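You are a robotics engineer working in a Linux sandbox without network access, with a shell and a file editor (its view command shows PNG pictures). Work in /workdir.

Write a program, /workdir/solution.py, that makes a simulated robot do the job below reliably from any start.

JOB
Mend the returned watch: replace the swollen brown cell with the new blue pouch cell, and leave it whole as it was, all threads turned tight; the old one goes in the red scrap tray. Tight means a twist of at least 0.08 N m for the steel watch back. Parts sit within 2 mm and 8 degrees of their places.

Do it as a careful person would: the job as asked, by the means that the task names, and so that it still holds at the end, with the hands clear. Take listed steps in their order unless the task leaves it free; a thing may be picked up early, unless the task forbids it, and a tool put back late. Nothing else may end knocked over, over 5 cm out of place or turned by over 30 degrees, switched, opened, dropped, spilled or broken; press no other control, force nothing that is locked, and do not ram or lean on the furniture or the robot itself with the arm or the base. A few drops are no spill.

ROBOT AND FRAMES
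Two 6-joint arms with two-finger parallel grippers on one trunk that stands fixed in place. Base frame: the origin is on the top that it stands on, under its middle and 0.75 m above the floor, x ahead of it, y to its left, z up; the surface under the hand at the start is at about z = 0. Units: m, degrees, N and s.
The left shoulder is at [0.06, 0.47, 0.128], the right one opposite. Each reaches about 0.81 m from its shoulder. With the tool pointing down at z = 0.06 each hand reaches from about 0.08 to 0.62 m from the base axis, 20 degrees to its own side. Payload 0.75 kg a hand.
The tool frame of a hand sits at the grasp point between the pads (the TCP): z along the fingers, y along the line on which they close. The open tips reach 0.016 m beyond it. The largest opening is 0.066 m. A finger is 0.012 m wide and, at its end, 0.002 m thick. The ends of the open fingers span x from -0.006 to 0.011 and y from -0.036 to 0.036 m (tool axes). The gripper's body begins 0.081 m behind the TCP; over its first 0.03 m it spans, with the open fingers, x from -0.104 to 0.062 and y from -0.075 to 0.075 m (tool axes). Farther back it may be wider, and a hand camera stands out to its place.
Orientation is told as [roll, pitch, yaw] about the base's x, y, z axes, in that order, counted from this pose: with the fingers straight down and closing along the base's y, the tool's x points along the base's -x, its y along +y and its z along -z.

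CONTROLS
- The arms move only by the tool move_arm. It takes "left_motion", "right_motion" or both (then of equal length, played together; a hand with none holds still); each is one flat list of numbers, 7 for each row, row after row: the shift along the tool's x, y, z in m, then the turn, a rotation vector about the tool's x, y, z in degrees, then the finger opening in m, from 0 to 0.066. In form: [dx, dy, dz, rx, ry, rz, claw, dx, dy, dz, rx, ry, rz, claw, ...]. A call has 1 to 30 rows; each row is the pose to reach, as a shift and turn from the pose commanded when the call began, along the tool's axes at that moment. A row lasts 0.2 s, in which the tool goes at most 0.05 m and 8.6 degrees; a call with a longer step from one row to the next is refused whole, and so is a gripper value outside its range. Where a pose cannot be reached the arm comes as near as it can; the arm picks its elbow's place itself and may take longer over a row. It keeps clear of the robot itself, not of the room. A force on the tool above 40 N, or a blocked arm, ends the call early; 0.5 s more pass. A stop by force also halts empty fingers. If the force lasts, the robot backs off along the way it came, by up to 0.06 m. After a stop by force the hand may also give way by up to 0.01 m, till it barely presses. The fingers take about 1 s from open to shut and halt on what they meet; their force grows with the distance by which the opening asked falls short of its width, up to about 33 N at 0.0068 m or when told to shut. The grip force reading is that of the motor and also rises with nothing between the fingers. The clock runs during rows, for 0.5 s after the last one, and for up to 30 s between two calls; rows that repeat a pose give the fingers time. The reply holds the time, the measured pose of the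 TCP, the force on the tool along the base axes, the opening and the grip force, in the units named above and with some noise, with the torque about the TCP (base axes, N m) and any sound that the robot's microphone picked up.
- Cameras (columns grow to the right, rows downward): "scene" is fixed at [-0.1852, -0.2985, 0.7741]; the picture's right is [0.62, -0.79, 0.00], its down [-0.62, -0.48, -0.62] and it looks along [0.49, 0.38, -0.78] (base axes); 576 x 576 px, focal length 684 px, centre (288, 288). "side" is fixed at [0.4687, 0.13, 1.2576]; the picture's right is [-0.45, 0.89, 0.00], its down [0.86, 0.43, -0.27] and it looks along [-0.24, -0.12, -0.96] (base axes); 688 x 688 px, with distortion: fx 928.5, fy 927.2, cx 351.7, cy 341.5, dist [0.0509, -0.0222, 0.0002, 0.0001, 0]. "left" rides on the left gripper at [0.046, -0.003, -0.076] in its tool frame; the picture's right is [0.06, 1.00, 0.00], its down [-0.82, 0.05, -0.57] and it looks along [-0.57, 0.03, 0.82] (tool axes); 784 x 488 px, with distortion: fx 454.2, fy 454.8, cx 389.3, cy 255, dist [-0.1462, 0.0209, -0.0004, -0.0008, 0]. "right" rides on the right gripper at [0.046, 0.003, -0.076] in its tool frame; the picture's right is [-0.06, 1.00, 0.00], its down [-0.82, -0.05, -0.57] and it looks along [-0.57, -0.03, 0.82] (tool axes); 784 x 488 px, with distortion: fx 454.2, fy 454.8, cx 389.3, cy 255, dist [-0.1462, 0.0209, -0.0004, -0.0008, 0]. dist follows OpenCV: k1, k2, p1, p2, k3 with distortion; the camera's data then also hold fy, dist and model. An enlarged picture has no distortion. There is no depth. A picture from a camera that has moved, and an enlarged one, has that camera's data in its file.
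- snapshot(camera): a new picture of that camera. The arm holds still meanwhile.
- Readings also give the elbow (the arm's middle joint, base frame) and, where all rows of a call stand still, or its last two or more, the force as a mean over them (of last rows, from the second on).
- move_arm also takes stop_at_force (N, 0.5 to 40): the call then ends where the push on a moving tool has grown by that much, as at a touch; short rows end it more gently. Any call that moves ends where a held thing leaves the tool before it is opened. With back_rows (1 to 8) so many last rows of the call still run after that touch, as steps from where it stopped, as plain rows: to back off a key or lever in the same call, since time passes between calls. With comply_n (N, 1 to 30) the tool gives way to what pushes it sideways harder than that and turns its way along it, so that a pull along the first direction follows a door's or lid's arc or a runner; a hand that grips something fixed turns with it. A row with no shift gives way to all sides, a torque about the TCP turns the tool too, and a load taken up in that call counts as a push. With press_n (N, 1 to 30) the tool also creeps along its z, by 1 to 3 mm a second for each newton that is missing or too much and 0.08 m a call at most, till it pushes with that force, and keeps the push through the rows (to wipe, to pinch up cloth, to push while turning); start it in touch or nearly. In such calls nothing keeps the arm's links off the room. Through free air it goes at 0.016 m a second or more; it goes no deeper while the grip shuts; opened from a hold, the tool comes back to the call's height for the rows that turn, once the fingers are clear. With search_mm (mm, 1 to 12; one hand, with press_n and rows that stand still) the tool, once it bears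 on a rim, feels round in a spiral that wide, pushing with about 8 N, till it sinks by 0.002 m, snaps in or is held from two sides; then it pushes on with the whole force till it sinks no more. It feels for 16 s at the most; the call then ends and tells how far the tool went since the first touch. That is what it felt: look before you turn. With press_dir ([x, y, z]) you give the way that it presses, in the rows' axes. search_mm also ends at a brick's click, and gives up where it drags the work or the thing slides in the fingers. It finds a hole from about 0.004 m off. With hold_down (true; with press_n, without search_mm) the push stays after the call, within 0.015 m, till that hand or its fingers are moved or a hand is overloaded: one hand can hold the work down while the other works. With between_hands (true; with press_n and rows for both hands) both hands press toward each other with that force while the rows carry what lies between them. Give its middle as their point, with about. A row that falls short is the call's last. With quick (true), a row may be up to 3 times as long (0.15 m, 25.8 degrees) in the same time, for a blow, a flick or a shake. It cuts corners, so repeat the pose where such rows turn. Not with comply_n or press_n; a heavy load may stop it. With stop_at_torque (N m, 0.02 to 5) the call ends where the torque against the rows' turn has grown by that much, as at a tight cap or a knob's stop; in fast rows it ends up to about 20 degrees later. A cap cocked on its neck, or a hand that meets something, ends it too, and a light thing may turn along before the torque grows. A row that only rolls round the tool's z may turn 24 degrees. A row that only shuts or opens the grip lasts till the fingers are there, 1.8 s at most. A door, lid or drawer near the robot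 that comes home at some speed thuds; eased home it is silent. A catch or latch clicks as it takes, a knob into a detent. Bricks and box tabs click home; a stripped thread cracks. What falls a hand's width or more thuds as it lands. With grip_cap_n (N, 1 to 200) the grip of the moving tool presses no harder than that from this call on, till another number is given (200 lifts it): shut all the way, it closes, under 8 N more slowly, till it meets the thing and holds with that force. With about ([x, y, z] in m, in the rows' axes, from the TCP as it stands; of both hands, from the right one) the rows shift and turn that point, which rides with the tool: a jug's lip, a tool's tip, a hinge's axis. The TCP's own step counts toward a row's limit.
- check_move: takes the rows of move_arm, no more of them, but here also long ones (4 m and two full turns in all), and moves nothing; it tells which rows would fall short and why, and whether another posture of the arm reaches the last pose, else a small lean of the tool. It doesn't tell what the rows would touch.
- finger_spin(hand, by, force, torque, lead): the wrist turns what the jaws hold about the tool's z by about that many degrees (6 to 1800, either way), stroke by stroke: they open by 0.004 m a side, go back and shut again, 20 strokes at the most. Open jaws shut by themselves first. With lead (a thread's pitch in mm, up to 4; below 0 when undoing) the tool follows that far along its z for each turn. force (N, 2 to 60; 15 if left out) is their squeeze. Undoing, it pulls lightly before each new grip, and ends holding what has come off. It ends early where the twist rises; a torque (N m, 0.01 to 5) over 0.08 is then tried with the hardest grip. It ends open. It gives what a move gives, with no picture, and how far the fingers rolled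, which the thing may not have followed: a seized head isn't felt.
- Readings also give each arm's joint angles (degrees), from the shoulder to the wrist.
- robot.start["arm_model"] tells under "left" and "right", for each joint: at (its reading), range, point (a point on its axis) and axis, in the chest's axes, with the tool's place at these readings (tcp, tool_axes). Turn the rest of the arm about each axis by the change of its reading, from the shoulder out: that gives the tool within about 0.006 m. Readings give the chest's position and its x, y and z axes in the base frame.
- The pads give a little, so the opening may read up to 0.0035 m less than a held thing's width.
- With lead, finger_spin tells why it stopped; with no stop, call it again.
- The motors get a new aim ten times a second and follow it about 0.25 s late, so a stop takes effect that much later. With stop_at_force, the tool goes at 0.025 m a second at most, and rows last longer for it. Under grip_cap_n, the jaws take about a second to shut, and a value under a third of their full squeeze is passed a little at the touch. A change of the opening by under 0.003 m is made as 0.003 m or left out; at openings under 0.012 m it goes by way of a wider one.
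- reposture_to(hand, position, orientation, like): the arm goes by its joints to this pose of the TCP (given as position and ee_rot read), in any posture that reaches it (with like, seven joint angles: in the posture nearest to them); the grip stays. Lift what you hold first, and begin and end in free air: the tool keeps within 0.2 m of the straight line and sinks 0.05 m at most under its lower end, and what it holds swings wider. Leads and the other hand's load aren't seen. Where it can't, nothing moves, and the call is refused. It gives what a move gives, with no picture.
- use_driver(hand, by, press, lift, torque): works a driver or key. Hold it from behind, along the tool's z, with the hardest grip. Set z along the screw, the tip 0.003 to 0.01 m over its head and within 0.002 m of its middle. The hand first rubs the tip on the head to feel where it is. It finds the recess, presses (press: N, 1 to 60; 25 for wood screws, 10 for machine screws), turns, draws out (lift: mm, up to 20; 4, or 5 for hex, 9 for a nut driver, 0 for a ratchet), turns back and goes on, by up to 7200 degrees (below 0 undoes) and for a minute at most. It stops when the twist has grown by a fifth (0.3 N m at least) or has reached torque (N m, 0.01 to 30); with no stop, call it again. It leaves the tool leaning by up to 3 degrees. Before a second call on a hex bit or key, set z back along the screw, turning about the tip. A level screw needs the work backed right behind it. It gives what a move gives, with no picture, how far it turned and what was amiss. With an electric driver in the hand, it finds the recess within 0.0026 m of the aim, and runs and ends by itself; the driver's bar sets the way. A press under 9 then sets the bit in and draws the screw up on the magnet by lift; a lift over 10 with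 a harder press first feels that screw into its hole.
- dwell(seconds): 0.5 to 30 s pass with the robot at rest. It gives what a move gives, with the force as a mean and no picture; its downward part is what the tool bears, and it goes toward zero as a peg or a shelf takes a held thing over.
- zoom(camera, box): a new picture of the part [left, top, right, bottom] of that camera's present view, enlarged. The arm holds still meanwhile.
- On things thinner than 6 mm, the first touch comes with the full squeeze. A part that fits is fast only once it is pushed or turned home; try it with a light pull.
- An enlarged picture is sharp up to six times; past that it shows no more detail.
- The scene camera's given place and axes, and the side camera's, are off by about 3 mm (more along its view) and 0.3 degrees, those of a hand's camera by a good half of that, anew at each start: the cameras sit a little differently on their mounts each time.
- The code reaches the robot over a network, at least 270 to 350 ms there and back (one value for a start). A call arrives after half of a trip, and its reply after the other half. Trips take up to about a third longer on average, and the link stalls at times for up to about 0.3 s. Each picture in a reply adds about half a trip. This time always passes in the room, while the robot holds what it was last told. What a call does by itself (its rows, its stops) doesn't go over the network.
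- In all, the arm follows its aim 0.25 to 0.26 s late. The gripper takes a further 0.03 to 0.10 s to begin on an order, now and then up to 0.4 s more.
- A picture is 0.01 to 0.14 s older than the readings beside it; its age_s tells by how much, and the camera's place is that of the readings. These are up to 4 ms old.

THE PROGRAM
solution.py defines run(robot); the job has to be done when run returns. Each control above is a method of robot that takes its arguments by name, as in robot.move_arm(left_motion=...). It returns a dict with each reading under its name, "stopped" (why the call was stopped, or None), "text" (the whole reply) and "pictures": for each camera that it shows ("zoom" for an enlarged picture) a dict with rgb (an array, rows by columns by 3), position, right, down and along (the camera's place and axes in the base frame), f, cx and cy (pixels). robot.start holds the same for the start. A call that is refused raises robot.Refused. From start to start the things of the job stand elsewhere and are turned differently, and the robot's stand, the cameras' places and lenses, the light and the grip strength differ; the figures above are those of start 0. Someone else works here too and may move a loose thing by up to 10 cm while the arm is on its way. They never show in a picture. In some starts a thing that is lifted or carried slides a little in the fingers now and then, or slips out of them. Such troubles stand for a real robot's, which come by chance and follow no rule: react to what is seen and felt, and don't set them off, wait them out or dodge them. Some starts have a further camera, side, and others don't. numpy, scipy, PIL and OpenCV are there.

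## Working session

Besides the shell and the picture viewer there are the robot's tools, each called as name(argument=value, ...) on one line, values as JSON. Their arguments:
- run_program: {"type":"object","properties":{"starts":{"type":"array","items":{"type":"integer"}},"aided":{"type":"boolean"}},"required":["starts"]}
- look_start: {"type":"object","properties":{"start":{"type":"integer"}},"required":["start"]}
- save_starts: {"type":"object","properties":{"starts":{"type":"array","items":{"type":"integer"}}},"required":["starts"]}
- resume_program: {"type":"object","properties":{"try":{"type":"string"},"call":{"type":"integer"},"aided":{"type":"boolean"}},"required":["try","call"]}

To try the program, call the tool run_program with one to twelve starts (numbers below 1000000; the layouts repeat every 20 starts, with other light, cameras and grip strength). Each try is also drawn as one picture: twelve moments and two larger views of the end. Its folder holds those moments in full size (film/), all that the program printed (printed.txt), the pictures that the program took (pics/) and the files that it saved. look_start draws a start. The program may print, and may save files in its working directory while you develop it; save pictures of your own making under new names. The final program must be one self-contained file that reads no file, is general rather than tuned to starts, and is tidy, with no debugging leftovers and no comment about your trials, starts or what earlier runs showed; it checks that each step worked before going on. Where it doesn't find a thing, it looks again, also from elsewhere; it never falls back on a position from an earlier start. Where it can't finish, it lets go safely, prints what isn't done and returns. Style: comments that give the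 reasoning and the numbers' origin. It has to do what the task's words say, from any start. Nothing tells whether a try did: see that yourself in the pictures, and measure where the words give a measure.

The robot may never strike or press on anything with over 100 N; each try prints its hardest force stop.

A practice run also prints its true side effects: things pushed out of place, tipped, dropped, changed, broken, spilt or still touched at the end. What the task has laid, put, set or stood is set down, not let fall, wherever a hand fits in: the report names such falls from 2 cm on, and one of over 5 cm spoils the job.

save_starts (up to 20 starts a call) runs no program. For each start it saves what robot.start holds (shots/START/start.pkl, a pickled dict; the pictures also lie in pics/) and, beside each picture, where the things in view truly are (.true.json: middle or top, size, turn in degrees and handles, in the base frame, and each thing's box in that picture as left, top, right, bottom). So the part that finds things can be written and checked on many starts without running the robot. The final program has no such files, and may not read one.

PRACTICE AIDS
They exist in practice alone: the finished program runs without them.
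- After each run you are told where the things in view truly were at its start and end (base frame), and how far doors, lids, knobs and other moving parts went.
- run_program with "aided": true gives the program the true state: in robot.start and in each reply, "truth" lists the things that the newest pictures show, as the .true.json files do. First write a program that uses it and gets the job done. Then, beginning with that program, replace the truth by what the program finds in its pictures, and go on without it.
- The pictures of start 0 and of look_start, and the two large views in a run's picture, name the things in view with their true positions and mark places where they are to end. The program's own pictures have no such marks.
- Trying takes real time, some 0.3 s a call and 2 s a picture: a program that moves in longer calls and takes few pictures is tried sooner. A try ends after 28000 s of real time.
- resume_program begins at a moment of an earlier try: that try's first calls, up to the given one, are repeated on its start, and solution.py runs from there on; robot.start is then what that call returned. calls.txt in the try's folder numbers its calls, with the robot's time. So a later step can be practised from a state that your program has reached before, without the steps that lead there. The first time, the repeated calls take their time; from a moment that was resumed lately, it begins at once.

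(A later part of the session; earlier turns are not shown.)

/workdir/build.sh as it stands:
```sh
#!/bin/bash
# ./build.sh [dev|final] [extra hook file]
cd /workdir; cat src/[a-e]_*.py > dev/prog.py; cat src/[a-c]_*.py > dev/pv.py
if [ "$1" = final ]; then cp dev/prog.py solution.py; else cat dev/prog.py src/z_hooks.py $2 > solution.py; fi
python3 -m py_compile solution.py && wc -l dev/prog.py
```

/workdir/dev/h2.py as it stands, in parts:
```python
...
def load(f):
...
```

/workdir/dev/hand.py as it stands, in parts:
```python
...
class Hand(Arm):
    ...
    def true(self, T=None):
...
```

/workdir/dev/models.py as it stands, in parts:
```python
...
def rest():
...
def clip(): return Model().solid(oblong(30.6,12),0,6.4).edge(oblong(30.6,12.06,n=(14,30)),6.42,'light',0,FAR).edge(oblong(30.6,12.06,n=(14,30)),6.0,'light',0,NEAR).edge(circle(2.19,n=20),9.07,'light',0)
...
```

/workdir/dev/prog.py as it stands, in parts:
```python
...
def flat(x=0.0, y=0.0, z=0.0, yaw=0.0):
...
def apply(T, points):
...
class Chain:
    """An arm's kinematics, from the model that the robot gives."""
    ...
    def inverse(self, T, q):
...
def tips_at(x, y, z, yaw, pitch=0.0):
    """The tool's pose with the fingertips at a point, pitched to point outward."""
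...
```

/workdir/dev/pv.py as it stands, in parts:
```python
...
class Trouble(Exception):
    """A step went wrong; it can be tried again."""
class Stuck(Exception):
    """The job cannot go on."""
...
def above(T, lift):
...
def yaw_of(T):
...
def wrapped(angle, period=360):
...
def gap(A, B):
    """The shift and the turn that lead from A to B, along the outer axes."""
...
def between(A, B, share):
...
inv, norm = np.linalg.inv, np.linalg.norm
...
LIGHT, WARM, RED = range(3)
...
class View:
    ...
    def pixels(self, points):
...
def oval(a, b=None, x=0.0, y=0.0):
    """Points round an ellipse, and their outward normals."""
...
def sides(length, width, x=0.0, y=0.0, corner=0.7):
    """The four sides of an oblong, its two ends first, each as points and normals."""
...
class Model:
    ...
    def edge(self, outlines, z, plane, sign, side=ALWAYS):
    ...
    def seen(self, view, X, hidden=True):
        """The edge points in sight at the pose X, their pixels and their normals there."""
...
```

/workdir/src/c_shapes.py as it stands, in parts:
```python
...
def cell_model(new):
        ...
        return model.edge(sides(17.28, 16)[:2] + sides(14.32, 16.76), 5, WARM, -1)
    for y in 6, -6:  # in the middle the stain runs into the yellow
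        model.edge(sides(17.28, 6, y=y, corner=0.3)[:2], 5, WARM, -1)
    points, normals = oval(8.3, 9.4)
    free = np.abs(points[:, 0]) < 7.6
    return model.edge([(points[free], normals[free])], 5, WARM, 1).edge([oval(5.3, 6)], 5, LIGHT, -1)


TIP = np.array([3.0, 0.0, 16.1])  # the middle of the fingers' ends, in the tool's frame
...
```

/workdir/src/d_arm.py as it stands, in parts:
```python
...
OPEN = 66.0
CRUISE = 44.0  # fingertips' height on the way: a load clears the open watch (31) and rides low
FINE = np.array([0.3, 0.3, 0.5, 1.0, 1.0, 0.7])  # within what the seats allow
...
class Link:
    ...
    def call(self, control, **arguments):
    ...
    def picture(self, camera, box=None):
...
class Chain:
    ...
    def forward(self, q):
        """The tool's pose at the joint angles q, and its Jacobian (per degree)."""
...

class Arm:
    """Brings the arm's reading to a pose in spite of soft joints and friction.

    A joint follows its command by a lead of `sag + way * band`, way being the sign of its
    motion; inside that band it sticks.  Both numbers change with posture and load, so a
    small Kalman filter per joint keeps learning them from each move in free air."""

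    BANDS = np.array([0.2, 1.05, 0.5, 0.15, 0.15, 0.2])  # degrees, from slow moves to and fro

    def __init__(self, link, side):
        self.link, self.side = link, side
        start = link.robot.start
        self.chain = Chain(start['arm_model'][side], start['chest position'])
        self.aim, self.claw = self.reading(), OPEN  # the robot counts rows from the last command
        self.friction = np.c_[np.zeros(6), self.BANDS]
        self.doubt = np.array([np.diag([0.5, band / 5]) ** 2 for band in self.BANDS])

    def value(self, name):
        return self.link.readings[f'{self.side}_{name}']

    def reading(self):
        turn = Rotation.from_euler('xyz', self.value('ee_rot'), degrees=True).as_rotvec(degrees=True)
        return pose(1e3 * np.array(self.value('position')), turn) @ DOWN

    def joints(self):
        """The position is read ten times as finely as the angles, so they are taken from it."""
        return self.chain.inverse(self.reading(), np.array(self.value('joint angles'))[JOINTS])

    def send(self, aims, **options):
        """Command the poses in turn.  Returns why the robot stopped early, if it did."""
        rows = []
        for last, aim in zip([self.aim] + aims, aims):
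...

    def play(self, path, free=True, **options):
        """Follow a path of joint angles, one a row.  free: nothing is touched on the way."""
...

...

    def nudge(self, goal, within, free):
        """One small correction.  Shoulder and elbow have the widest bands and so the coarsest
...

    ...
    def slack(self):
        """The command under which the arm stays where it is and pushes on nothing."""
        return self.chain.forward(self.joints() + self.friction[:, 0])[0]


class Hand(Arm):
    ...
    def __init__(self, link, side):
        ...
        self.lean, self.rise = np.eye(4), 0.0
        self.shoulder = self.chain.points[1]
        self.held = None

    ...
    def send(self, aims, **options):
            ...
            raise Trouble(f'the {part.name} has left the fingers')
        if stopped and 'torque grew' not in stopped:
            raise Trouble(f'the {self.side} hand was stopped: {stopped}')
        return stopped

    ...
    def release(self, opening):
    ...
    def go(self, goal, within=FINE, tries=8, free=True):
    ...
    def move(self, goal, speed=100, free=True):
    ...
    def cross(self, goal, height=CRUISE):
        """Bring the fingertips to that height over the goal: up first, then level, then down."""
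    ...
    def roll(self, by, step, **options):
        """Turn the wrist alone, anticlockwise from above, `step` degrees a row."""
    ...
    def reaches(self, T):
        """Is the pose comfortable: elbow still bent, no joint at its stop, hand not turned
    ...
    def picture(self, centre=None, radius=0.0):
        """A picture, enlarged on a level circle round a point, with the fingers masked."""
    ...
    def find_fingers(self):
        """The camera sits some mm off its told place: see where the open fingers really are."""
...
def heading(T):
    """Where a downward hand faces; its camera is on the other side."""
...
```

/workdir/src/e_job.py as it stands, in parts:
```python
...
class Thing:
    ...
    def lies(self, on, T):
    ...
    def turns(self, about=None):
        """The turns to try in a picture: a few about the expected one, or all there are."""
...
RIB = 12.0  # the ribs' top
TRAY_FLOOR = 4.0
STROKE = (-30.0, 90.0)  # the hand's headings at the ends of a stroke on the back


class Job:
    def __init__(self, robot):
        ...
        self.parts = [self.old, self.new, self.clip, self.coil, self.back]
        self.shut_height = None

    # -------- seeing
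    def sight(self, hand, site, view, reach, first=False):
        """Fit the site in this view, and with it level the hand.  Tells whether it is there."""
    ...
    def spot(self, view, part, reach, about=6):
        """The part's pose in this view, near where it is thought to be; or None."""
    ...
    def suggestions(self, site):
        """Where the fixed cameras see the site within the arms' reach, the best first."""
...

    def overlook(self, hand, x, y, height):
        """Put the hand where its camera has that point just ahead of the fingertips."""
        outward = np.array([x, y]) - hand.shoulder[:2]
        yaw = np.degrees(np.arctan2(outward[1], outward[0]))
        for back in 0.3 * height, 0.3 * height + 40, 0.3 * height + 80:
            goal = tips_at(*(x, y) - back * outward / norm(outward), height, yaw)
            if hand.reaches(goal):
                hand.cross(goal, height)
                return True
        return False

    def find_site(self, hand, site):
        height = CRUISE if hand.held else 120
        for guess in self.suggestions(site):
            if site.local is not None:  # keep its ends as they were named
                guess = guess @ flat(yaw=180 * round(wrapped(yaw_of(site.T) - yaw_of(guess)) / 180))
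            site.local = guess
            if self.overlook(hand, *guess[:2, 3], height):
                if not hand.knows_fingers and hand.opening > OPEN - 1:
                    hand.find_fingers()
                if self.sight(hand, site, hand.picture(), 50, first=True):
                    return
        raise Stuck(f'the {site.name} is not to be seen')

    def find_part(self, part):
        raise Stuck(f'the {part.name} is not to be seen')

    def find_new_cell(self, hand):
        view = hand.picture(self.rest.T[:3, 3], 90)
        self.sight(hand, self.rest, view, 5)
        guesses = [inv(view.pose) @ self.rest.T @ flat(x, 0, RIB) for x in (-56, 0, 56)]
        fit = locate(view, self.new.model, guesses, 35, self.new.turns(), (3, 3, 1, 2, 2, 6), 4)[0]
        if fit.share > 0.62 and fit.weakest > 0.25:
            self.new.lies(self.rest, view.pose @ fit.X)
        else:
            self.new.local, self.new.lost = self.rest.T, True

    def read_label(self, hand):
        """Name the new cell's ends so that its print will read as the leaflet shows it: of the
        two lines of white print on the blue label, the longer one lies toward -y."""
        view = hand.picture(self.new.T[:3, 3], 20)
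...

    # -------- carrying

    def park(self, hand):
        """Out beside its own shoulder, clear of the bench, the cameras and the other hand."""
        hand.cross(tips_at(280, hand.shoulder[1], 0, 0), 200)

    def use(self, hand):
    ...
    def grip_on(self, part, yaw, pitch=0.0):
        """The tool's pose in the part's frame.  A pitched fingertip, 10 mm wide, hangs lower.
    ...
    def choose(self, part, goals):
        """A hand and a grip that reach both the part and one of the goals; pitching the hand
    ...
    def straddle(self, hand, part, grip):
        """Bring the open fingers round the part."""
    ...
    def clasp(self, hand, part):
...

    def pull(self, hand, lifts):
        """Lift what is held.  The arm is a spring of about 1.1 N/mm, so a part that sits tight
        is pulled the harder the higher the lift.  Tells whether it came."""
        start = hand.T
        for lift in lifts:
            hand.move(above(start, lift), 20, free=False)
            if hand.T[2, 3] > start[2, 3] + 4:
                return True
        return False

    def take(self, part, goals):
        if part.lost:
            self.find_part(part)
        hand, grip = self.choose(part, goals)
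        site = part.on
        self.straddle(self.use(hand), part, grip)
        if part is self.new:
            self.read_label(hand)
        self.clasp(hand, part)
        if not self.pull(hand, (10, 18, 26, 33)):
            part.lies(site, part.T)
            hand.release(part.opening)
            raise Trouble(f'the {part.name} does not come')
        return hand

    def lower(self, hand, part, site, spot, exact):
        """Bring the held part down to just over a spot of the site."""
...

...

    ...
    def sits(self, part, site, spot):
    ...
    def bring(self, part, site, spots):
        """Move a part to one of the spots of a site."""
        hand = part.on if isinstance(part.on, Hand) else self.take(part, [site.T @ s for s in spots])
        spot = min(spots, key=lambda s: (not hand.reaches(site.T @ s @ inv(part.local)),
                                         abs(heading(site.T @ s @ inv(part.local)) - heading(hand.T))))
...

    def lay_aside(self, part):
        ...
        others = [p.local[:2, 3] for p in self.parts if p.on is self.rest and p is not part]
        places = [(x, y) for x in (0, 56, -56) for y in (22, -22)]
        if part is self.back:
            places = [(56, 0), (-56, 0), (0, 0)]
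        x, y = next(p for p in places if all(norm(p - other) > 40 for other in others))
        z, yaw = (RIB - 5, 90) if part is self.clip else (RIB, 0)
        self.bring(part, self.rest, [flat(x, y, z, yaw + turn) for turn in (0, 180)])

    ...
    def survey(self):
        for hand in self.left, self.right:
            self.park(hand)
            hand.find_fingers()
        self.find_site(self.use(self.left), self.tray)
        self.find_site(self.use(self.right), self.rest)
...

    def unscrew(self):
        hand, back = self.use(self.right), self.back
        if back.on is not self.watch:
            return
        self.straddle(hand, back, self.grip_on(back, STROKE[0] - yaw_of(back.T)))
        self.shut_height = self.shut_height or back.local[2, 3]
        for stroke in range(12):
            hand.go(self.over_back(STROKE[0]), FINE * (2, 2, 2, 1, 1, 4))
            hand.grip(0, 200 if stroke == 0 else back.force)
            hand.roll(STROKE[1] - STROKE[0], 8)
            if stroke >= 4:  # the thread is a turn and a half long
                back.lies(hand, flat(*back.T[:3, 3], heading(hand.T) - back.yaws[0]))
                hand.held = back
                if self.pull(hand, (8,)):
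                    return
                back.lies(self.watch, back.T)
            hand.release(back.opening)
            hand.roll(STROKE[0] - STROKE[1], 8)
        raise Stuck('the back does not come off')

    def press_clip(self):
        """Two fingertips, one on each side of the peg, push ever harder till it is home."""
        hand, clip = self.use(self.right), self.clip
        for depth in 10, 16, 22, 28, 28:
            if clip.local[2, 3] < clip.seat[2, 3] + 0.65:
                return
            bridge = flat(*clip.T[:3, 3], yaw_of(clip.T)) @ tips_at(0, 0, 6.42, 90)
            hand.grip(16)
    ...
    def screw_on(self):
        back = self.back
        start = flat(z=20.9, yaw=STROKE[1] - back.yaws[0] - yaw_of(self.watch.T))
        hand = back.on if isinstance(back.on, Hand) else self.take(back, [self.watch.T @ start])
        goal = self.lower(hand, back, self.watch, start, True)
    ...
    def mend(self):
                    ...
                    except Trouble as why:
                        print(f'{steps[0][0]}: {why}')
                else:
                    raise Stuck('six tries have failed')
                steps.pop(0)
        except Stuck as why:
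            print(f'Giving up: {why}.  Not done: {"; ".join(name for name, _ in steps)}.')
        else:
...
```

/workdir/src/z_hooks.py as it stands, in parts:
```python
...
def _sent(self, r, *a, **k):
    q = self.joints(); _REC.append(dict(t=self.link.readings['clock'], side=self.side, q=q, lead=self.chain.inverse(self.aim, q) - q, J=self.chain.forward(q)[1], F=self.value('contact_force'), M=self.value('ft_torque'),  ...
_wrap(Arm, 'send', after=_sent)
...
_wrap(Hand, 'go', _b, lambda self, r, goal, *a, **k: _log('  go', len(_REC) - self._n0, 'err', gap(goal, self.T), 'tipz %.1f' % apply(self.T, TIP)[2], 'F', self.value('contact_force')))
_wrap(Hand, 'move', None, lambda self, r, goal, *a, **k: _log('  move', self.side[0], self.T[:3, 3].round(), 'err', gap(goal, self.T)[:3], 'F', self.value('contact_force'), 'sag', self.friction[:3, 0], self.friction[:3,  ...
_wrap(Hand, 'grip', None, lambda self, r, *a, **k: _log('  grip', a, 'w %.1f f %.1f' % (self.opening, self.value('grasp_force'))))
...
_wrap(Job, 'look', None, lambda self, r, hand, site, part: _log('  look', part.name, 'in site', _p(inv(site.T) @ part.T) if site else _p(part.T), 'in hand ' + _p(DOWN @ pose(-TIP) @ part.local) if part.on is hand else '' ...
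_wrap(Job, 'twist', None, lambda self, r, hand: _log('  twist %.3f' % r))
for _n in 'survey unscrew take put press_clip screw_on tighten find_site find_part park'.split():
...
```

```bash
cd /workdir && cat runs/024_start14/printed.txt | cut -c1-700 | head -5; cat > dev/e1.py <<'E'
import sys,pickle,json,glob; sys.path.insert(0,'dev')
from prog import *
np.set_printoptions(precision=0,suppress=True,linewidth=200)
for s in range(20):
    st=pickle.load(open(f'shots/{s}/start.pkl','rb')); ch=Chain(st['arm_model']['right'],st['chest position'])
    th={}
    for f in glob.glob(f'shots/{s}/pics/*.true.json'):
        for t in json.load(open(f))['things']:
            if 'centre' in t: th[t['name']]=t
    r=th['small blue parts rest']; R=flat(*(1e3*np.array(r['centre'][:2])),0,r['yaw']); w=th['round watch case']; tr=th['red scrap tray']
    out=[]
    for x,y in (-56,0),(0,0),(56,0):
        p=apply(R,(x,y,0)); b=np.degrees(np.arctan2(p[1]+470,p[0]-60))
        q=ch.inverse(tips_at(p[0],p[1],44,b),np.array([b,0,80,0,90,0])); out.append((np.hypot(p[0]-60,p[1]+470),-470+305*np.sin(np.radians(q[1]))*np.sin(np.radians(q[0]))))
    print(s,'rest',R[:2,3],r['yaw'],'r/elbow',np.array(out).ravel(),'watch',1e3*np.array(w['centre'][:2]),'tray',1e3*np.array(tr['centre'][:2]),tr['yaw'],ch.points[1], 'side' in st['pictures'])
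E
python3 dev/e1.py
```

```text
unscrew the back: the right hand was stopped: stopped in row 12 (right hand): the force on the tool passed its limit at 60 N (the readings are from after the stop); the commanded pose is now the measured one
unscrew the back: the right hand was stopped: stopped in row 11 (right hand): the force on the tool passed its limit at 62 N (the readings are from after the stop); the commanded pose is now the measured one
unscrew the back: the back is not where it should be
Giving up: the back is not to be seen.  Not done: lay the back aside; take out the coil; take out the clip; put the swollen cell in the tray; put in the new cell; put back the clip; press the clip home; put back the coil; screw on the back; tighten the back.
0 rest [ 205. -206.] -93.0 r/elbow [ 352. -432.  301. -473.  252. -511.] watch [320. -70.] tray [300. 159.] -117.0 [  60. -470.  128.] True
1 rest [ 124. -162.] -75.0 r/elbow [ 365. -418.  315. -461.  266. -504.] watch [170.  30.] tray [166. 228.] -101.0 [  60. -470.  128.] True
2 rest [ 157. -154.] -110.0 r/elbow [ 386. -402.  331. -448.  275. -496.] watch [170.  30.] tray [ 93. 171.] -70.0 [  60. -470.  128.] True
3 rest [ 153. -240.] -88.0 r/elbow [ 300. -474.  248. -519.  198. -561.] watch [220. -70.] tray [118. 124.] -94.0 [  60. -470.  128.] True
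4 rest [ 143. -199.] -63.0 r/elbow [ 326. -452.  283. -489.  246. -519.] watch [170.  30.] tray [ 96. 169.] -104.0 [  60. -470.  128.] True
5 rest [ 249. -228.] -132.0 r/elbow [ 363. -430.  307. -468.  251. -510.] watch [270. -20.] tray [201. 133.] -65.0 [  60. -470.  128.] True
6 rest [ 193. -303.] -94.0 r/elbow [ 262. -504.  213. -538.  170. -557.] watch [170. -70.] tray [139.  98.] -77.0 [  60. -470.  128.] TrueTraceback (most recent call last):
  File "/workdir/dev/e1.py", line 10, in <module>
    r=th['small blue parts rest']; R=flat(*(1e3*np.array(r['centre'][:2])),0,r['yaw']); w=th['round watch case']; tr=th['red scrap tray']
                                                                                                                     ~~^^^^^^^^^^^^^^^^^^
KeyError: 'red scrap tray'
```

```bash
cd /workdir && sed -i "s/tr=th\['red scrap tray'\]/tr=th.get('red scrap tray',dict(centre=[0,0],yaw=0))/; s/,ch.points\[1\]//" dev/e1.py && python3 dev/e1.py | tail -13
```

```text
7 rest [  36. -250.] -76.0 r/elbow [ 277. -495.  221. -549.  166. -608.] watch [120. -70.] tray [0. 0.] 0 True
8 rest [ 201. -201.] -82.0 r/elbow [ 351. -433.  304. -471.  260. -504.] watch [170.  30.] tray [ 76. 240.] -111.0 True
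9 rest [ 143. -176.] -100.0 r/elbow [ 361. -422.  305. -469.  250. -518.] watch [120.  30.] tray [ 12. 196.] -61.0 True
10 rest [ 184. -236.] -91.0 r/elbow [ 316. -461.  265. -503.  216. -539.] watch [220. -20.] tray [205. 206.] -107.0 True
11 rest [ 102. -155.] -97.0 r/elbow [ 374. -410.  318. -459.  262. -509.] watch [220. -70.] tray [131.  67.] -78.0 True
12 rest [  74. -259.] -79.0 r/elbow [ 266. -506.  211. -559.  158. -616.] watch [120. -20.] tray [101. 179.] -122.0 True
13 rest [ 166. -268.] -121.0 r/elbow [ 284. -487.  228. -534.  172. -587.] watch [170. -20.] tray [192. 165.] -67.0 True
14 rest [ 149. -238.] -98.0 r/elbow [ 303. -471.  248. -519.  194. -567.] watch [270. -20.] tray [200. 158.] -68.0 True
15 rest [ 169. -175.] -87.0 r/elbow [ 367. -419.  314. -462.  264. -504.] watch [270. -20.] tray [151. 136.] -107.0 True
16 rest [ 143. -190.] -125.0 r/elbow [ 346. -436.  292. -481.  240. -529.] watch [170.  30.] tray [ 74. 167.] -114.0 True
17 rest [ 182. -190.] -106.0 r/elbow [ 361. -425.  305. -470.  250. -516.] watch [170.  30.] tray [ 86. 245.] -82.0 True
18 rest [ 202. -164.] -56.0 r/elbow [ 369. -416.  337. -444.  312. -465.] watch [270.  30.] tray [201. 216.] -102.0 True
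19 rest [ 207. -192.] -122.0 r/elbow [ 370. -420.  314. -463.  259. -508.] watch [270. -20.] tray [166. 180.] -75.0 True
```

```bash
cd /workdir && python3 - <<'E'
import re
def sub(f, a, b):
    s=open(f).read(); assert s.count(a)==1, (f, a, s.count(a)); open(f,'w').write(s.replace(a,b))
f='src/c_shapes.py'
sub(f, """    for y in 6, -6:  # in the middle the stain runs into the yellow
        model.edge(sides(17.28, 6, y=y, corner=0.3)[:2], 5, WARM, -1)
    points, normals = oval(8.3, 9.4)
    free = np.abs(points[:, 0]) < 7.6
    return model.edge([(points[free], normals[free])], 5, WARM, 1).edge([oval(5.3, 6)], 5, LIGHT, -1)
""", """    return model.edge(sides(17.28, 18)[:2], 5, WARM, -1).edge([oval(8.3, 9.4)], 5, WARM, 1)
""")
f='src/d_arm.py'
s=open(f).read()
a=s.index('class Arm:'); b=s.index('    def value(self, name):')
s=s[:a]+'''class Arm:
    """Brings the arm's reading to a pose in spite of soft joints and friction.

    A joint follows its command by a lead of `sag + way * band`, way being the sign of its
    motion; inside that band it sticks.  What the load and the day add to the usual figures
    is learnt by a small Kalman filter per joint, from each move in free air."""

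    def __init__(self, link, side):
        self.link, self.side = link, side
        start = link.robot.start
        self.chain = Chain(start['arm_model'][side], start['chest position'])
        self.shoulder = self.chain.points[1]
        self.aim, self.claw = self.reading(), OPEN  # the robot counts rows from the last command
        self.learnt = np.zeros((6, 2))
        self.doubt = np.array([np.diag([0.3, band / 5]) ** 2 for band in self.friction(self.aim)[:, 1]])

    def friction(self, T):
        """Sag and band of each joint in degrees, as measured in slow moves to and fro.  At the
        shoulder both grow with the arm's weight, that is with its reach."""
        reach = norm(T[:2, 3] - self.shoulder[:2])
        usual = np.c_[(0, 0.14 - 0.0031 * reach, -0.42, 0, 0, 0),
                      (0.17, 0.36 + 0.0015 * reach, 0.42, 0.12, 0.12, 0.15)]
        return usual + self.learnt

    def take_command(self):
        """The first command isn't told, so give one that is known: the pose as it is read."""
        self.aim = self.reading()
        self.link.call('reposture_to', hand=self.side, position=list(self.value('position')),
                       orientation=list(self.value('ee_rot')), like=list(self.value('joint angles')))

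'''+s[b:]
a=s.index('    def play('); b=s.index('    def nudge(')
s=s[:a]+'''    def play(self, path, free=True):
        """Follow a path of joint angles, one a row.  free: nothing is touched on the way."""
        here = mark = turned = self.joints()
        way, aims = np.zeros(6), []
        for q in path:
            moving = np.abs(q - mark) > 0.03
            turned = np.where(moving & (np.sign(q - mark) != way), mark, turned)
            way, mark = np.where(moving, np.sign(q - mark), way), np.where(moving, q, mark)
            sag, band = self.friction(self.chain.forward(q)[0]).T
            if len(path) > 1 and not aims:  # take up the slack first, so that all start together
                aims.append(self.chain.forward(here + sag + way * band)[0])
            aims.append(self.chain.forward(q + sag + way * band)[0])
        self.send(aims + aims[-1:] * 2)
        if free:
            self.learn(turned, way)

    def learn(self, before, way):
        q = self.joints()
        leads = self.chain.inverse(self.aim, q) - q
        self.doubt[:, 0, 0] += 0.03 ** 2 + (0.006 * np.abs(q - before).max()) ** 2
        for j, (lead, (sag, band), doubt) in enumerate(zip(leads, self.friction(self.reading()), self.doubt)):
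            slid = way[j] * (q[j] - before[j]) > 0.2 + 0.1 * band
            if slid or abs(lead - sag) > band:  # else it stuck inside its band, which tells nothing
                h = np.array([1, way[j] if slid else np.sign(lead - sag)])
                gain = doubt @ h / (h @ doubt @ h + 0.15 ** 2)
                self.learnt[j] += gain * np.clip(lead - h @ (sag, band), -0.6, 0.6)
                doubt -= np.outer(gain, h @ doubt)

    def clear(self, T):
        """The pose, moved outward if need be.  With the hand high and near the shoulder the
        elbow swings back over the bench's edge, where a wall may stand; this keeps it to
        about 100 mm."""
        out = T[:2, 3] - self.shoulder[:2]
        least = np.interp(apply(T, TIP)[2], (CRUISE + 15, 120), (140, 260))
        return flat(*out * max(least / norm(out) - 1, 0)) @ T

    def glide(self, goal, speed, free=True):
        """A straight line, in legs of 70 mm or degrees after each of which the error is mended."""
        start = self.reading()
        whole = gap(start, goal)
        legs = int(max(norm(whole[:3]), norm(whole[3:])) / 70) + 1
        for leg in range(legs):
            now, end = self.reading(), self.clear(between(start, goal, (leg + 1) / legs))
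            step, path = gap(now, end), [self.joints()]
            rows = int(max(norm(step[:3]) / (0.2 * speed), norm(step[3:]) / 6)) + 1
            for row in range(rows):
                path.append(self.chain.inverse(between(now, end, (row + 1) / rows), path[-1]))
            self.play(path[1:], free)

'''+s[b:]
open(f,'w').write(s)
sub(f, "self.joints() + self.friction[:, 0])[0]", "self.joints() + self.friction(self.reading())[:, 0])[0]")
sub(f, "        self.shoulder = self.chain.points[1]\n        self.held = None", "        self.held = None")
sub(f, """        if stopped and 'torque grew' not in stopped:
            raise""", """        if stopped and not ('stop_at_torque' in options and 'torque' in stopped):
            raise""")

f='src/e_job.py'
s=open(f).read()
a=s.index('    def overlook('); b=s.index('    # -------- carrying')
s=s[:a]+'''    def overlook(self, hand, x, y, height):
        """Put the hand where its camera has that point just ahead of the fingertips: before
        it, or beside it where that would be too near the shoulder."""
        outward = np.array([x, y]) - hand.shoulder[:2]
        yaw = np.degrees(np.arctan2(outward[1], outward[0]))
        if norm(outward) < 260 + 0.3 * height:
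            yaw += 90 * np.sign(hand.shoulder[1])
        for back in 0.3 * height, 0.3 * height + 40, 0.3 * height + 80:
            goal = hand.clear(flat(x, y, 0, yaw) @ tips_at(-back, 0, height, 0))
            if hand.reaches(goal):
                hand.cross(goal, height)
                return True
        return False

    def find_site(self, hand, site):
        height = CRUISE if hand.held else 120
        for guess in self.suggestions(site):
            if site.local is not None:  # keep its ends as they were named
                guess = guess @ flat(yaw=180 * round(wrapped(yaw_of(site.T) - yaw_of(guess)) / 180))
            site.local = guess
            if self.overlook(hand, *guess[:2, 3], height):
                if not hand.knows_fingers and hand.opening > OPEN - 1:
                    hand.find_fingers()
                if self.sight(hand, site, hand.picture(), 50, first=True):
                    return
        raise Stuck(f'the {site.name} is not to be seen')

    def site_under(self, T):
        for site, size in (self.watch, (42, 42)), (self.rest, (85, 45)), (self.tray, (65, 50)):
            if (np.abs(apply(inv(site.T), T[:3, 3])[:2]) < size).all():
                return site
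        return None

    def find_part(self, part):
        """Look for a part round where it was last seen."""
        last = part.T[:2, 3]
        rings = [last + 80 * np.array([np.cos(a), np.sin(a)]) for a in np.radians(range(0, 360, 60))]
        for x, y in [last] + rings:
            hand = self.use(self.left if y > 90 else self.right)
            hand.cross(hand.T)
            hand.grip(OPEN)
            if not self.overlook(hand, x, y, 80):
                continue
            view = hand.picture()
            for site in sorted((self.watch, self.rest, self.tray), key=lambda s: norm(s.T[:2, 3] - (x, y)))[:1]:
                self.sight(hand, site, view, 20)
            guesses = [inv(view.pose) @ flat(x, y, z) for z in (0, 10, 20)]
            fit = locate(view, part.model, guesses, 55, part.turns(), (5, 5, 6, 10, 10, 8), 8)[0]
            if fit.share > 0.62 and fit.weakest > 0.25 and fit.count > 30:
                T = view.pose @ fit.X
                if part.period:  # keep its ends as they were named
                    T = T @ flat(yaw=180 * round(wrapped(yaw_of(part.T) - yaw_of(T)) / 180))
                part.lies(self.site_under(T), T)
                part.lost = False
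                if part is self.new:
                    self.read_label(hand)
                return
        raise Stuck(f'the {part.name} is not to be seen')

    def find_new_cell(self, hand):
        view = hand.picture(self.rest.T[:3, 3], 90)
        self.sight(hand, self.rest, view, 5)
        guesses = [inv(view.pose) @ self.rest.T @ flat(x, 0, RIB) for x in (-56, 0, 56)]
        fit = locate(view, self.new.model, guesses, 35, self.new.turns(), (3, 3, 1, 2, 2, 6), 4)[0]
        if fit.share > 0.62 and fit.weakest > 0.25:
            self.new.lies(self.rest, view.pose @ fit.X)
            self.read_label(hand)
        else:
            self.new.local, self.new.lost = self.rest.T, True

    def read_label(self, hand):
        """Name the new cell's ends so that its print will read as the leaflet shows it: of the
        two lines of white print on the blue label, the longer one lies toward -y."""
        view = hand.picture(self.new.T[:3, 3], 20)
        T = self.spot(view, self.new, 5)
        if T is not None:
            ends = np.array([(s * x, y, 5) for s in (1, -1) for x in np.linspace(3.6, 5.2, 9)
                             for y in np.linspace(-3.4, -1.0, 9)])
            whiteness = []
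            for turn in 0, 180:
                u, v = view.pixels(apply(inv(view.pose) @ T @ flat(yaw=turn), ends)).round().astype(int).T
                whiteness.append(view.planes[LIGHT][v, u].mean())
            self.whiteness = whiteness
            self.new.lies(self.new.on, T @ flat(yaw=180 * np.argmax(whiteness)))

'''+s[b:]
a=s.index('    def pull('); b=s.index('    def lower(')
s=s[:a]+'''    def pull(self, hand, lifts):
        """Lift what is held.  The arm is a spring of about 1.1 N/mm, so a part that sits tight
        is pulled the harder the higher the lift.  Tells whether it came."""
        start = hand.T
        for lift in lifts:
            hand.move(above(start, lift), 20, free=False)
            if hand.T[2, 3] > start[2, 3] + 5:
                return True
        hand.go(start, tries=3, free=False)
        return False

    def take(self, part, goals):
        hand, grip = self.choose(part, goals)
        site = part.on
        self.straddle(self.use(hand), part, grip)
        self.clasp(hand, part)
        if not self.pull(hand, (14, 22, 29, 35)):
            part.lies(site, part.T)
            hand.release(part.opening)
            raise Trouble(f'the {part.name} does not come')
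        return hand

'''+s[b:]
a=s.index('    def unscrew('); b=s.index('    def press_clip(')
s=s[:a]+'''    def unscrew(self):
        hand, back = self.right, self.back
        if back.lost:
            self.find_part(back)
        if back.on is not self.watch or norm(back.local[:2, 3]) > 2:
            return
        self.straddle(self.use(hand), back, self.grip_on(back, STROKE[0] - yaw_of(back.T)))
        self.shut_height = self.shut_height or back.local[2, 3]
        hand.grip(0, 200)
        hand.roll(10, 2)  # this breaks it loose; so short a slip would do no harm
        while self.strokes < 10:
            if hand.roll(STROKE[1] - heading(hand.T), 6, stop_at_torque=0.2):
                raise Trouble('the back sticks in its thread')
            self.strokes += 1
            if self.strokes >= 5:  # the thread is a turn and a half long
                back.lies(hand, flat(*back.T[:2, 3], THREAD_START, heading(hand.T) - back.yaws[0]))
                hand.held = back
                if self.pull(hand, (14,)):
                    return
                back.lies(self.watch, back.T)
            hand.release(back.opening)
            hand.roll(STROKE[0] - STROKE[1], 8)
            hand.go(self.over_back(STROKE[0]), FINE * (2, 2, 2, 1, 1, 4))
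            hand.grip(0, back.force)
        raise Stuck('the back does not come off')

'''+s[b:]
open(f,'w').write(s)
sub(f, "        self.shut_height = None\n", "        self.shut_height, self.strokes = None, 0\n")
sub(f, "TRAY_FLOOR = 4.0\n", "TRAY_FLOOR = 4.0\nTHREAD_START = 20.9  # the back's foot there\n")
sub(f, "start = flat(z=20.9,", "start = flat(z=THREAD_START,")
sub(f, "hand.cross(tips_at(280, hand.shoulder[1], 0, 0), 200)", "hand.cross(tips_at(320, hand.shoulder[1], 0, 0), 200)")
sub(f, """        for hand in self.left, self.right:
            self.park(hand)
""", """        for hand in self.left, self.right:
            hand.take_command()
            self.park(hand)
""")
sub(f, """        hand = part.on if isinstance(part.on, Hand) else self.take(part, [site.T @ s for s in spots])
""", """        if part.lost:
            self.find_part(part)
        if any(self.sits(part, site, spot) for spot in spots):
            return
        hand = part.on if isinstance(part.on, Hand) else self.take(part, [site.T @ s for s in spots])
""")
sub(f, """        places = [(x, y) for x in (0, 56, -56) for y in (22, -22)]
        if part is self.back:
            places = [(56, 0), (-56, 0), (0, 0)]
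        x, y = next(p for p in places if all(norm(p - other) > 40 for other in others))
""", """        places = [(x, y) for x in (0, 50, -50) for y in (22, -22)]
        if part is self.back:
            places = [(56, 0), (-56, 0), (0, 0)]
        x, y = max((p for p in places if all(norm(p - other) > 40 for other in others)),
                   key=lambda p: norm(apply(self.rest.T, (*p, 0)) - self.right.shoulder))
""")
sub(f, """        hand = back.on if isinstance(back.on, Hand) else""", """        if back.lost:
            self.find_part(back)
        hand = back.on if isinstance(back.on, Hand) else""")
sub(f, """                        print(f'{steps[0][0]}: {why}')
""", """                        print(f'{steps[0][0]}: {why}')
                        for hand in self.right, self.left:
                            if hand.claw == 0 and not hand.held:
                                hand.claw = min(hand.opening + 10, OPEN)
                                hand.send([hand.slack()] * 4)
""")
f='src/z_hooks.py'
sub(f, "fr=self.friction.copy()", "fr=self.friction(self.reading())")
sub(f, "'sag', self.friction[:3, 0], self.friction[:3, 1]", "'sag', self.learnt[:3, 0], self.learnt[:3, 1]")
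sub(f, "_wrap(Job, 'twist'", "_wrap(Job, 'read_label', None, lambda self, r, hand: _log('  label', getattr(self, 'whiteness', None), 'yaw %.0f' % yaw_of(self.new.T)))\n_wrap(Job, 'twist'")
E
./build.sh && grep -h -o "stopped in row[^(]*([a-z ]*): [a-z' ]*" -r runs/*/printed.txt runs/*/*.txt | sed 's/row [0-9]*//' | sort | uniq -c; grep -h "torque" -r runs/01*/printed.txt runs/02*/printed.txt | head -3 | cut -c1-300
```

```text
1267 dev/prog.py
      2 stopped in  (right hand): the arm was blocked 
      8 stopped in  (right hand): the force on the tool passed its limit at 
      2 stopped in  (right hand): the held thing left the tool
      2 stopped in  (right hand): the torque grew by the amount asked
dict_keys(['stopped', 'text', 'clock', 'left_position', 'left_ee_rot', 'left_contact_force', 'left_mean force', 'left_ft_torque', 'left_grip_width', 'left_grasp_force', 'left_joint angles', 'left_elbow', 'right_position', 'right_ee_rot', 'right_contact_force', 'right_mean force', 'right_ft_torque', 
left_ft_torque: [0.0, -0.01, -0.02]
right_ft_torque: [0.25, -0.22, 0.05]
```

run_program(starts=[100,101,102,103,105,106,107,109,112,114])

```text
start 100: the program ran to its end; ended at 825 s after 461 calls; force stops 0; side effects: none; picture: runs/026_start100/film.png
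truly, at the start (base frame, m): blue pouch cell middle [0.186, -0.149, 0.015], turned -93.0 degrees; round watch case middle [0.32, -0.07, 0.019], turned -90.0 degrees; steel watch back middle [0.32, -0.07, 0.026], turned -90.0 degrees; red scrap tray top [0.3, 0.159, 0.004], turned -117.0 degrees; repair leaflet middle [0.523, -0.027, 0.133], turned -96.0 degrees; red scrap tray middle [0.3, 0.159, 0.013], turned -117.0 degrees; small blue parts rest middle [0.205, -0.206, 0.006], turned -93.0 degrees
truly, at the end (base frame, m): blue pouch cell middle [0.32, -0.07, 0.024], turned -90.0 degrees; round watch case middle [0.32, -0.07, 0.019], turned -90.0 degrees; steel watch back middle [0.32, -0.07, 0.026], turned -23.0 degrees; swollen brown cell middle [0.303, 0.158, 0.007], turned -27.0 degrees; red scrap tray top [0.3, 0.159, 0.004], turned -117.0 degrees; repair leaflet middle [0.523, -0.027, 0.133], turned -96.0 degrees; small blue parts rest middle [0.205, -0.206, 0.006], turned -93.0 degrees; red scrap tray middle [0.3, 0.159, 0.013], turned -117.0 degrees
the back is tight at 0.23 N m
The watch is mended.

start 101: the program ran to its end; ended at 854 s after 481 calls; force stops 0; side effects: none; picture: runs/026_start101/film.png
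truly, at the start (base frame, m): blue pouch cell middle [0.088, -0.113, 0.015], turned -75.0 degrees; round watch case middle [0.17, 0.03, 0.019], turned -90.0 degrees; steel watch back middle [0.17, 0.03, 0.026], turned -90.0 degrees; red scrap tray top [0.166, 0.228, 0.004], turned -101.0 degrees; repair leaflet middle [0.408, 0.141, 0.133], turned -96.0 degrees; red scrap tray middle [0.166, 0.228, 0.013], turned -101.0 degrees; small blue parts rest middle [0.124, -0.162, 0.006], turned -75.0 degrees
truly, at the end (base frame, m): blue pouch cell middle [0.17, 0.03, 0.024], turned -90.0 degrees; round watch case middle [0.17, 0.03, 0.019], turned -90.0 degrees; steel watch back middle [0.17, 0.03, 0.026], turned -89.0 degrees; swollen brown cell middle [0.164, 0.239, 0.007], turned -102.0 degrees; red scrap tray top [0.166, 0.228, 0.004], turned -101.0 degrees; red scrap tray middle [0.166, 0.228, 0.013], turned -101.0 degrees; small blue parts rest middle [0.124, -0.162, 0.006], turned -75.0 degrees; repair leaflet middle [0.408, 0.141, 0.133], turned -96.0 degrees
put the swollen cell in the tray: the swollen cell is not where it should be
the back is tight at 0.31 N m
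The watch is mended.

start 102: the program ran to its end; ended at 860 s after 494 calls; force stops 0; side effects: none; picture: runs/026_start102/film.png
truly, at the start (base frame, m): blue pouch cell middle [0.155, -0.094, 0.015], turned -110.0 degrees; round watch case middle [0.17, 0.03, 0.019], turned -90.0 degrees; steel watch back middle [0.17, 0.03, 0.026], turned -90.0 degrees; red scrap tray top [0.093, 0.171, 0.004], turned -70.0 degrees; repair leaflet middle [0.411, 0.013, 0.133], turned -107.0 degrees; small blue parts rest middle [0.157, -0.154, 0.006], turned -110.0 degrees; red scrap tray middle [0.093, 0.171, 0.013], turned -70.0 degrees
truly, at the end (base frame, m): blue pouch cell middle [0.17, 0.03, 0.024], turned -90.0 degrees; round watch case middle [0.17, 0.03, 0.019], turned -90.0 degrees; steel watch back middle [0.17, 0.03, 0.026], turned -46.0 degrees; swollen brown cell middle [0.104, 0.159, 0.007], turned -70.0 degrees; red scrap tray top [0.093, 0.17, 0.004], turned -70.0 degrees; red scrap tray middle [0.093, 0.17, 0.013], turned -70.0 degrees; small blue parts rest middle [0.157, -0.154, 0.006], turned -110.0 degrees; repair leaflet middle [0.411, 0.013, 0.133], turned -107.0 degrees
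the back is tight at 0.24 N m
The watch is mended.

start 103: the program ran to its end; ended at 932 s after 583 calls; force stops 0; side effects: none; picture: runs/026_start103/film.png
truly, at the start (base frame, m): blue pouch cell middle [0.129, -0.184, 0.015], turned -88.0 degrees; round watch case middle [0.22, -0.07, 0.019], turned -90.0 degrees; steel watch back middle [0.22, -0.07, 0.026], turned -90.0 degrees; red scrap tray top [0.118, 0.124, 0.004], turned -94.0 degrees; repair leaflet middle [0.41, -0.163, 0.133], turned -89.0 degrees; red scrap tray middle [0.118, 0.124, 0.013], turned -94.0 degrees; small blue parts rest middle [0.153, -0.24, 0.006], turned -88.0 degrees
truly, at the end (base frame, m): blue pouch cell middle [0.22, -0.07, 0.024], turned -90.0 degrees; copper charging coil middle [0.222, -0.069, 0.031], turned -90.0 degrees; round watch case middle [0.22, -0.07, 0.019], turned -90.0 degrees; white cell clip middle [0.22, -0.07, 0.026], turned -90.0 degrees; steel watch back middle [0.155, -0.24, 0.019], turned 65.0 degrees; swollen brown cell middle [0.118, 0.123, 0.007], turned -4.0 degrees; red scrap tray top [0.118, 0.124, 0.004], turned -94.0 degrees; repair leaflet middle [0.41, -0.163, 0.133], turned -89.0 degrees; small blue parts rest middle [0.153, -0.24, 0.006], turned -88.0 degrees; red scrap tray middle [0.118, 0.124, 0.013], turned -94.0 degrees
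put back the coil: the coil does not sit right
put back the coil: the coil does not sit right
put back the coil: the coil does not sit right
put back the coil: the coil is not where it should be
Giving up: the coil is not to be seen.  Not done: put back the coil; screw on the back; tighten the back.

start 105: the program ran to its end; ended at 840 s after 474 calls; force stops 0; side effects: none; picture: runs/026_start105/film.png
truly, at the start (base frame, m): blue pouch cell middle [0.27, -0.172, 0.015], turned -132.0 degrees; round watch case middle [0.27, -0.02, 0.019], turned -90.0 degrees; steel watch back middle [0.27, -0.02, 0.026], turned -90.0 degrees; red scrap tray top [0.201, 0.133, 0.004], turned -65.0 degrees; repair leaflet middle [0.488, -0.153, 0.133], turned -85.0 degrees; small blue parts rest middle [0.249, -0.228, 0.006], turned -132.0 degrees; red scrap tray middle [0.201, 0.133, 0.013], turned -65.0 degrees
truly, at the end (base frame, m): blue pouch cell middle [0.27, -0.02, 0.024], turned -90.0 degrees; round watch case middle [0.27, -0.02, 0.019], turned -90.0 degrees; steel watch back middle [0.27, -0.02, 0.026], turned -42.0 degrees; swollen brown cell middle [0.202, 0.134, 0.007], turned -155.0 degrees; red scrap tray top [0.201, 0.133, 0.004], turned -65.0 degrees; red scrap tray middle [0.201, 0.133, 0.013], turned -65.0 degrees; small blue parts rest middle [0.249, -0.228, 0.006], turned -132.0 degrees; repair leaflet middle [0.488, -0.153, 0.133], turned -85.0 degrees
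the back is tight at 0.25 N m
The watch is mended.

start 106: the program ran to its end; ended at 710 s after 366 calls; force stops 0; side effects: none; picture: runs/026_start106/film.png
truly, at the start (base frame, m): blue pouch cell middle [0.174, -0.246, 0.015], turned -94.0 degrees; round watch case middle [0.17, -0.07, 0.019], turned -90.0 degrees; steel watch back middle [0.17, -0.07, 0.026], turned -90.0 degrees; red scrap tray top [0.139, 0.098, 0.004], turned -77.0 degrees; repair leaflet middle [0.427, -0.17, 0.133], turned -106.0 degrees; red scrap tray middle [0.139, 0.098, 0.013], turned -77.0 degrees; small blue parts rest middle [0.193, -0.303, 0.006], turned -94.0 degrees
truly, at the end (base frame, m): blue pouch cell middle [0.173, -0.245, 0.015], turned -93.0 degrees; copper charging coil middle [0.215, -0.254, 0.013], turned -93.0 degrees; round watch case middle [0.17, -0.07, 0.019], turned -90.0 degrees; white cell clip middle [0.212, -0.352, 0.011], turned -3.0 degrees; steel watch back middle [0.192, -0.302, 0.019], turned 53.0 degrees; swollen brown cell middle [0.141, 0.117, 0.009], turned 104.0 degrees; red scrap tray top [0.141, 0.098, 0.007], turned -77.0 degrees; red scrap tray middle [0.142, 0.098, 0.016], turned -77.0 degrees; repair leaflet middle [0.28, 0.177, 0.038], turned -110.0 degrees; small blue parts rest middle [0.191, -0.302, 0.006], turned -93.0 degrees
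put the swollen cell in the tray: the swollen cell is not where it should be
put the swollen cell in the tray: the swollen cell is not where it should be
Giving up: the swollen cell is not to be seen.  Not done: put the swollen cell in the tray; put in the new cell; put back the clip; press the clip home; put back the coil; screw on the back; tighten the back.

start 107: the program ran to its end; ended at 867 s after 511 calls; force stops 0; side effects: none; picture: runs/026_start107/film.png
truly, at the start (base frame, m): blue pouch cell middle [0.001, -0.201, 0.015], turned -76.0 degrees; round watch case middle [0.12, -0.07, 0.019], turned -90.0 degrees; steel watch back middle [0.12, -0.07, 0.026], turned -90.0 degrees; red scrap tray top [0.12, 0.128, 0.004], turned -72.0 degrees; repair leaflet middle [0.374, -0.084, 0.133], turned -94.0 degrees; small blue parts rest middle [0.036, -0.25, 0.006], turned -76.0 degrees
truly, at the end (base frame, m): round watch case middle [0.12, -0.07, 0.019], turned -90.0 degrees; steel watch back middle [0.12, -0.07, 0.026], turned -47.0 degrees; swollen brown cell middle [0.121, 0.129, 0.007], turned -162.0 degrees; red scrap tray top [0.12, 0.128, 0.004], turned -72.0 degrees; red scrap tray middle [0.12, 0.128, 0.013], turned -72.0 degrees; small blue parts rest middle [0.036, -0.25, 0.006], turned -76.0 degrees; repair leaflet middle [0.374, -0.084, 0.133], turned -94.0 degrees
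the back is tight at 0.23 N m
The watch is mended.

start 109: the program ran to its end; ended at 39 s after 23 calls; force stops 0; side effects: none; picture: runs/026_start109/film.png
truly, at the start (base frame, m): blue pouch cell middle [0.13, -0.117, 0.015], turned -100.0 degrees; round watch case middle [0.12, 0.03, 0.019], turned -90.0 degrees; steel watch back middle [0.12, 0.03, 0.026], turned -90.0 degrees; red scrap tray top [0.012, 0.196, 0.004], turned -61.0 degrees; repair leaflet middle [0.362, -0.003, 0.133], turned -77.0 degrees; small blue parts rest middle [0.143, -0.176, 0.006], turned -100.0 degrees; red scrap tray middle [0.012, 0.196, 0.013], turned -61.0 degrees
truly, at the end (base frame, m): blue pouch cell middle [0.13, -0.117, 0.015], turned -100.0 degrees; round watch case middle [0.12, 0.03, 0.019], turned -90.0 degrees; steel watch back middle [0.12, 0.03, 0.026], turned -90.0 degrees; red scrap tray top [0.012, 0.196, 0.004], turned -61.0 degrees; small blue parts rest middle [0.143, -0.176, 0.006], turned -100.0 degrees; red scrap tray middle [0.012, 0.196, 0.013], turned -61.0 degrees
Giving up: the scrap tray is not to be seen.  Not done: find the watch, the rest and the tray; unscrew the back; lay the back aside; take out the coil; take out the clip; put the swollen cell in the tray; put in the new cell; put back the clip; press the clip home; put back the coil; screw on the back; tighten the back.

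start 112: the program ran to its end; ended at 38 s after 22 calls; force stops 0; side effects: none; picture: runs/026_start112/film.png
truly, at the start (base frame, m): blue pouch cell middle [0.042, -0.208, 0.015], turned -79.0 degrees; round watch case middle [0.12, -0.02, 0.019], turned -90.0 degrees; steel watch back middle [0.12, -0.02, 0.026], turned -90.0 degrees; red scrap tray top [0.101, 0.179, 0.004], turned -122.0 degrees; repair leaflet middle [0.369, -0.017, 0.133], turned -103.0 degrees; small blue parts rest middle [0.074, -0.259, 0.006], turned -79.0 degrees; red scrap tray middle [0.101, 0.179, 0.013], turned -122.0 degrees
truly, at the end (base frame, m): blue pouch cell middle [0.042, -0.208, 0.015], turned -79.0 degrees; round watch case middle [0.12, -0.02, 0.019], turned -90.0 degrees; steel watch back middle [0.12, -0.02, 0.026], turned -90.0 degrees; red scrap tray top [0.101, 0.179, 0.004], turned -122.0 degrees; red scrap tray middle [0.101, 0.179, 0.013], turned -122.0 degrees; small blue parts rest middle [0.074, -0.259, 0.006], turned -79.0 degrees
Giving up: the scrap tray is not to be seen.  Not done: find the watch, the rest and the tray; unscrew the back; lay the back aside; take out the coil; take out the clip; put the swollen cell in the tray; put in the new cell; put back the clip; press the clip home; put back the coil; screw on the back; tighten the back.

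start 114: the program ran to its end; ended at 923 s after 524 calls; force stops 0; side effects: none; picture: runs/026_start114/film.png
truly, at the start (base frame, m): blue pouch cell middle [0.134, -0.18, 0.015], turned -98.0 degrees; round watch case middle [0.27, -0.02, 0.019], turned -90.0 degrees; steel watch back middle [0.27, -0.02, 0.026], turned -90.0 degrees; red scrap tray top [0.2, 0.158, 0.004], turned -68.0 degrees; red scrap tray middle [0.2, 0.158, 0.013], turned -68.0 degrees; repair leaflet middle [0.517, -0.111, 0.133], turned -101.0 degrees; small blue parts rest middle [0.149, -0.238, 0.006], turned -98.0 degrees
truly, at the end (base frame, m): blue pouch cell middle [0.27, -0.02, 0.024], turned -90.0 degrees; round watch case middle [0.27, -0.02, 0.019], turned -90.0 degrees; steel watch back middle [0.27, -0.02, 0.026], turned -163.0 degrees; swollen brown cell middle [0.201, 0.16, 0.007], turned -158.0 degrees; red scrap tray top [0.2, 0.158, 0.004], turned -68.0 degrees; red scrap tray middle [0.2, 0.158, 0.013], turned -68.0 degrees; repair leaflet middle [0.517, -0.111, 0.133], turned -101.0 degrees; small blue parts rest middle [0.149, -0.238, 0.006], turned -98.0 degrees
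screw on the back: the back has left the fingers
screw on the back: the back is not where it should be
the back is tight at 0.23 N m
The watch is mended.
```

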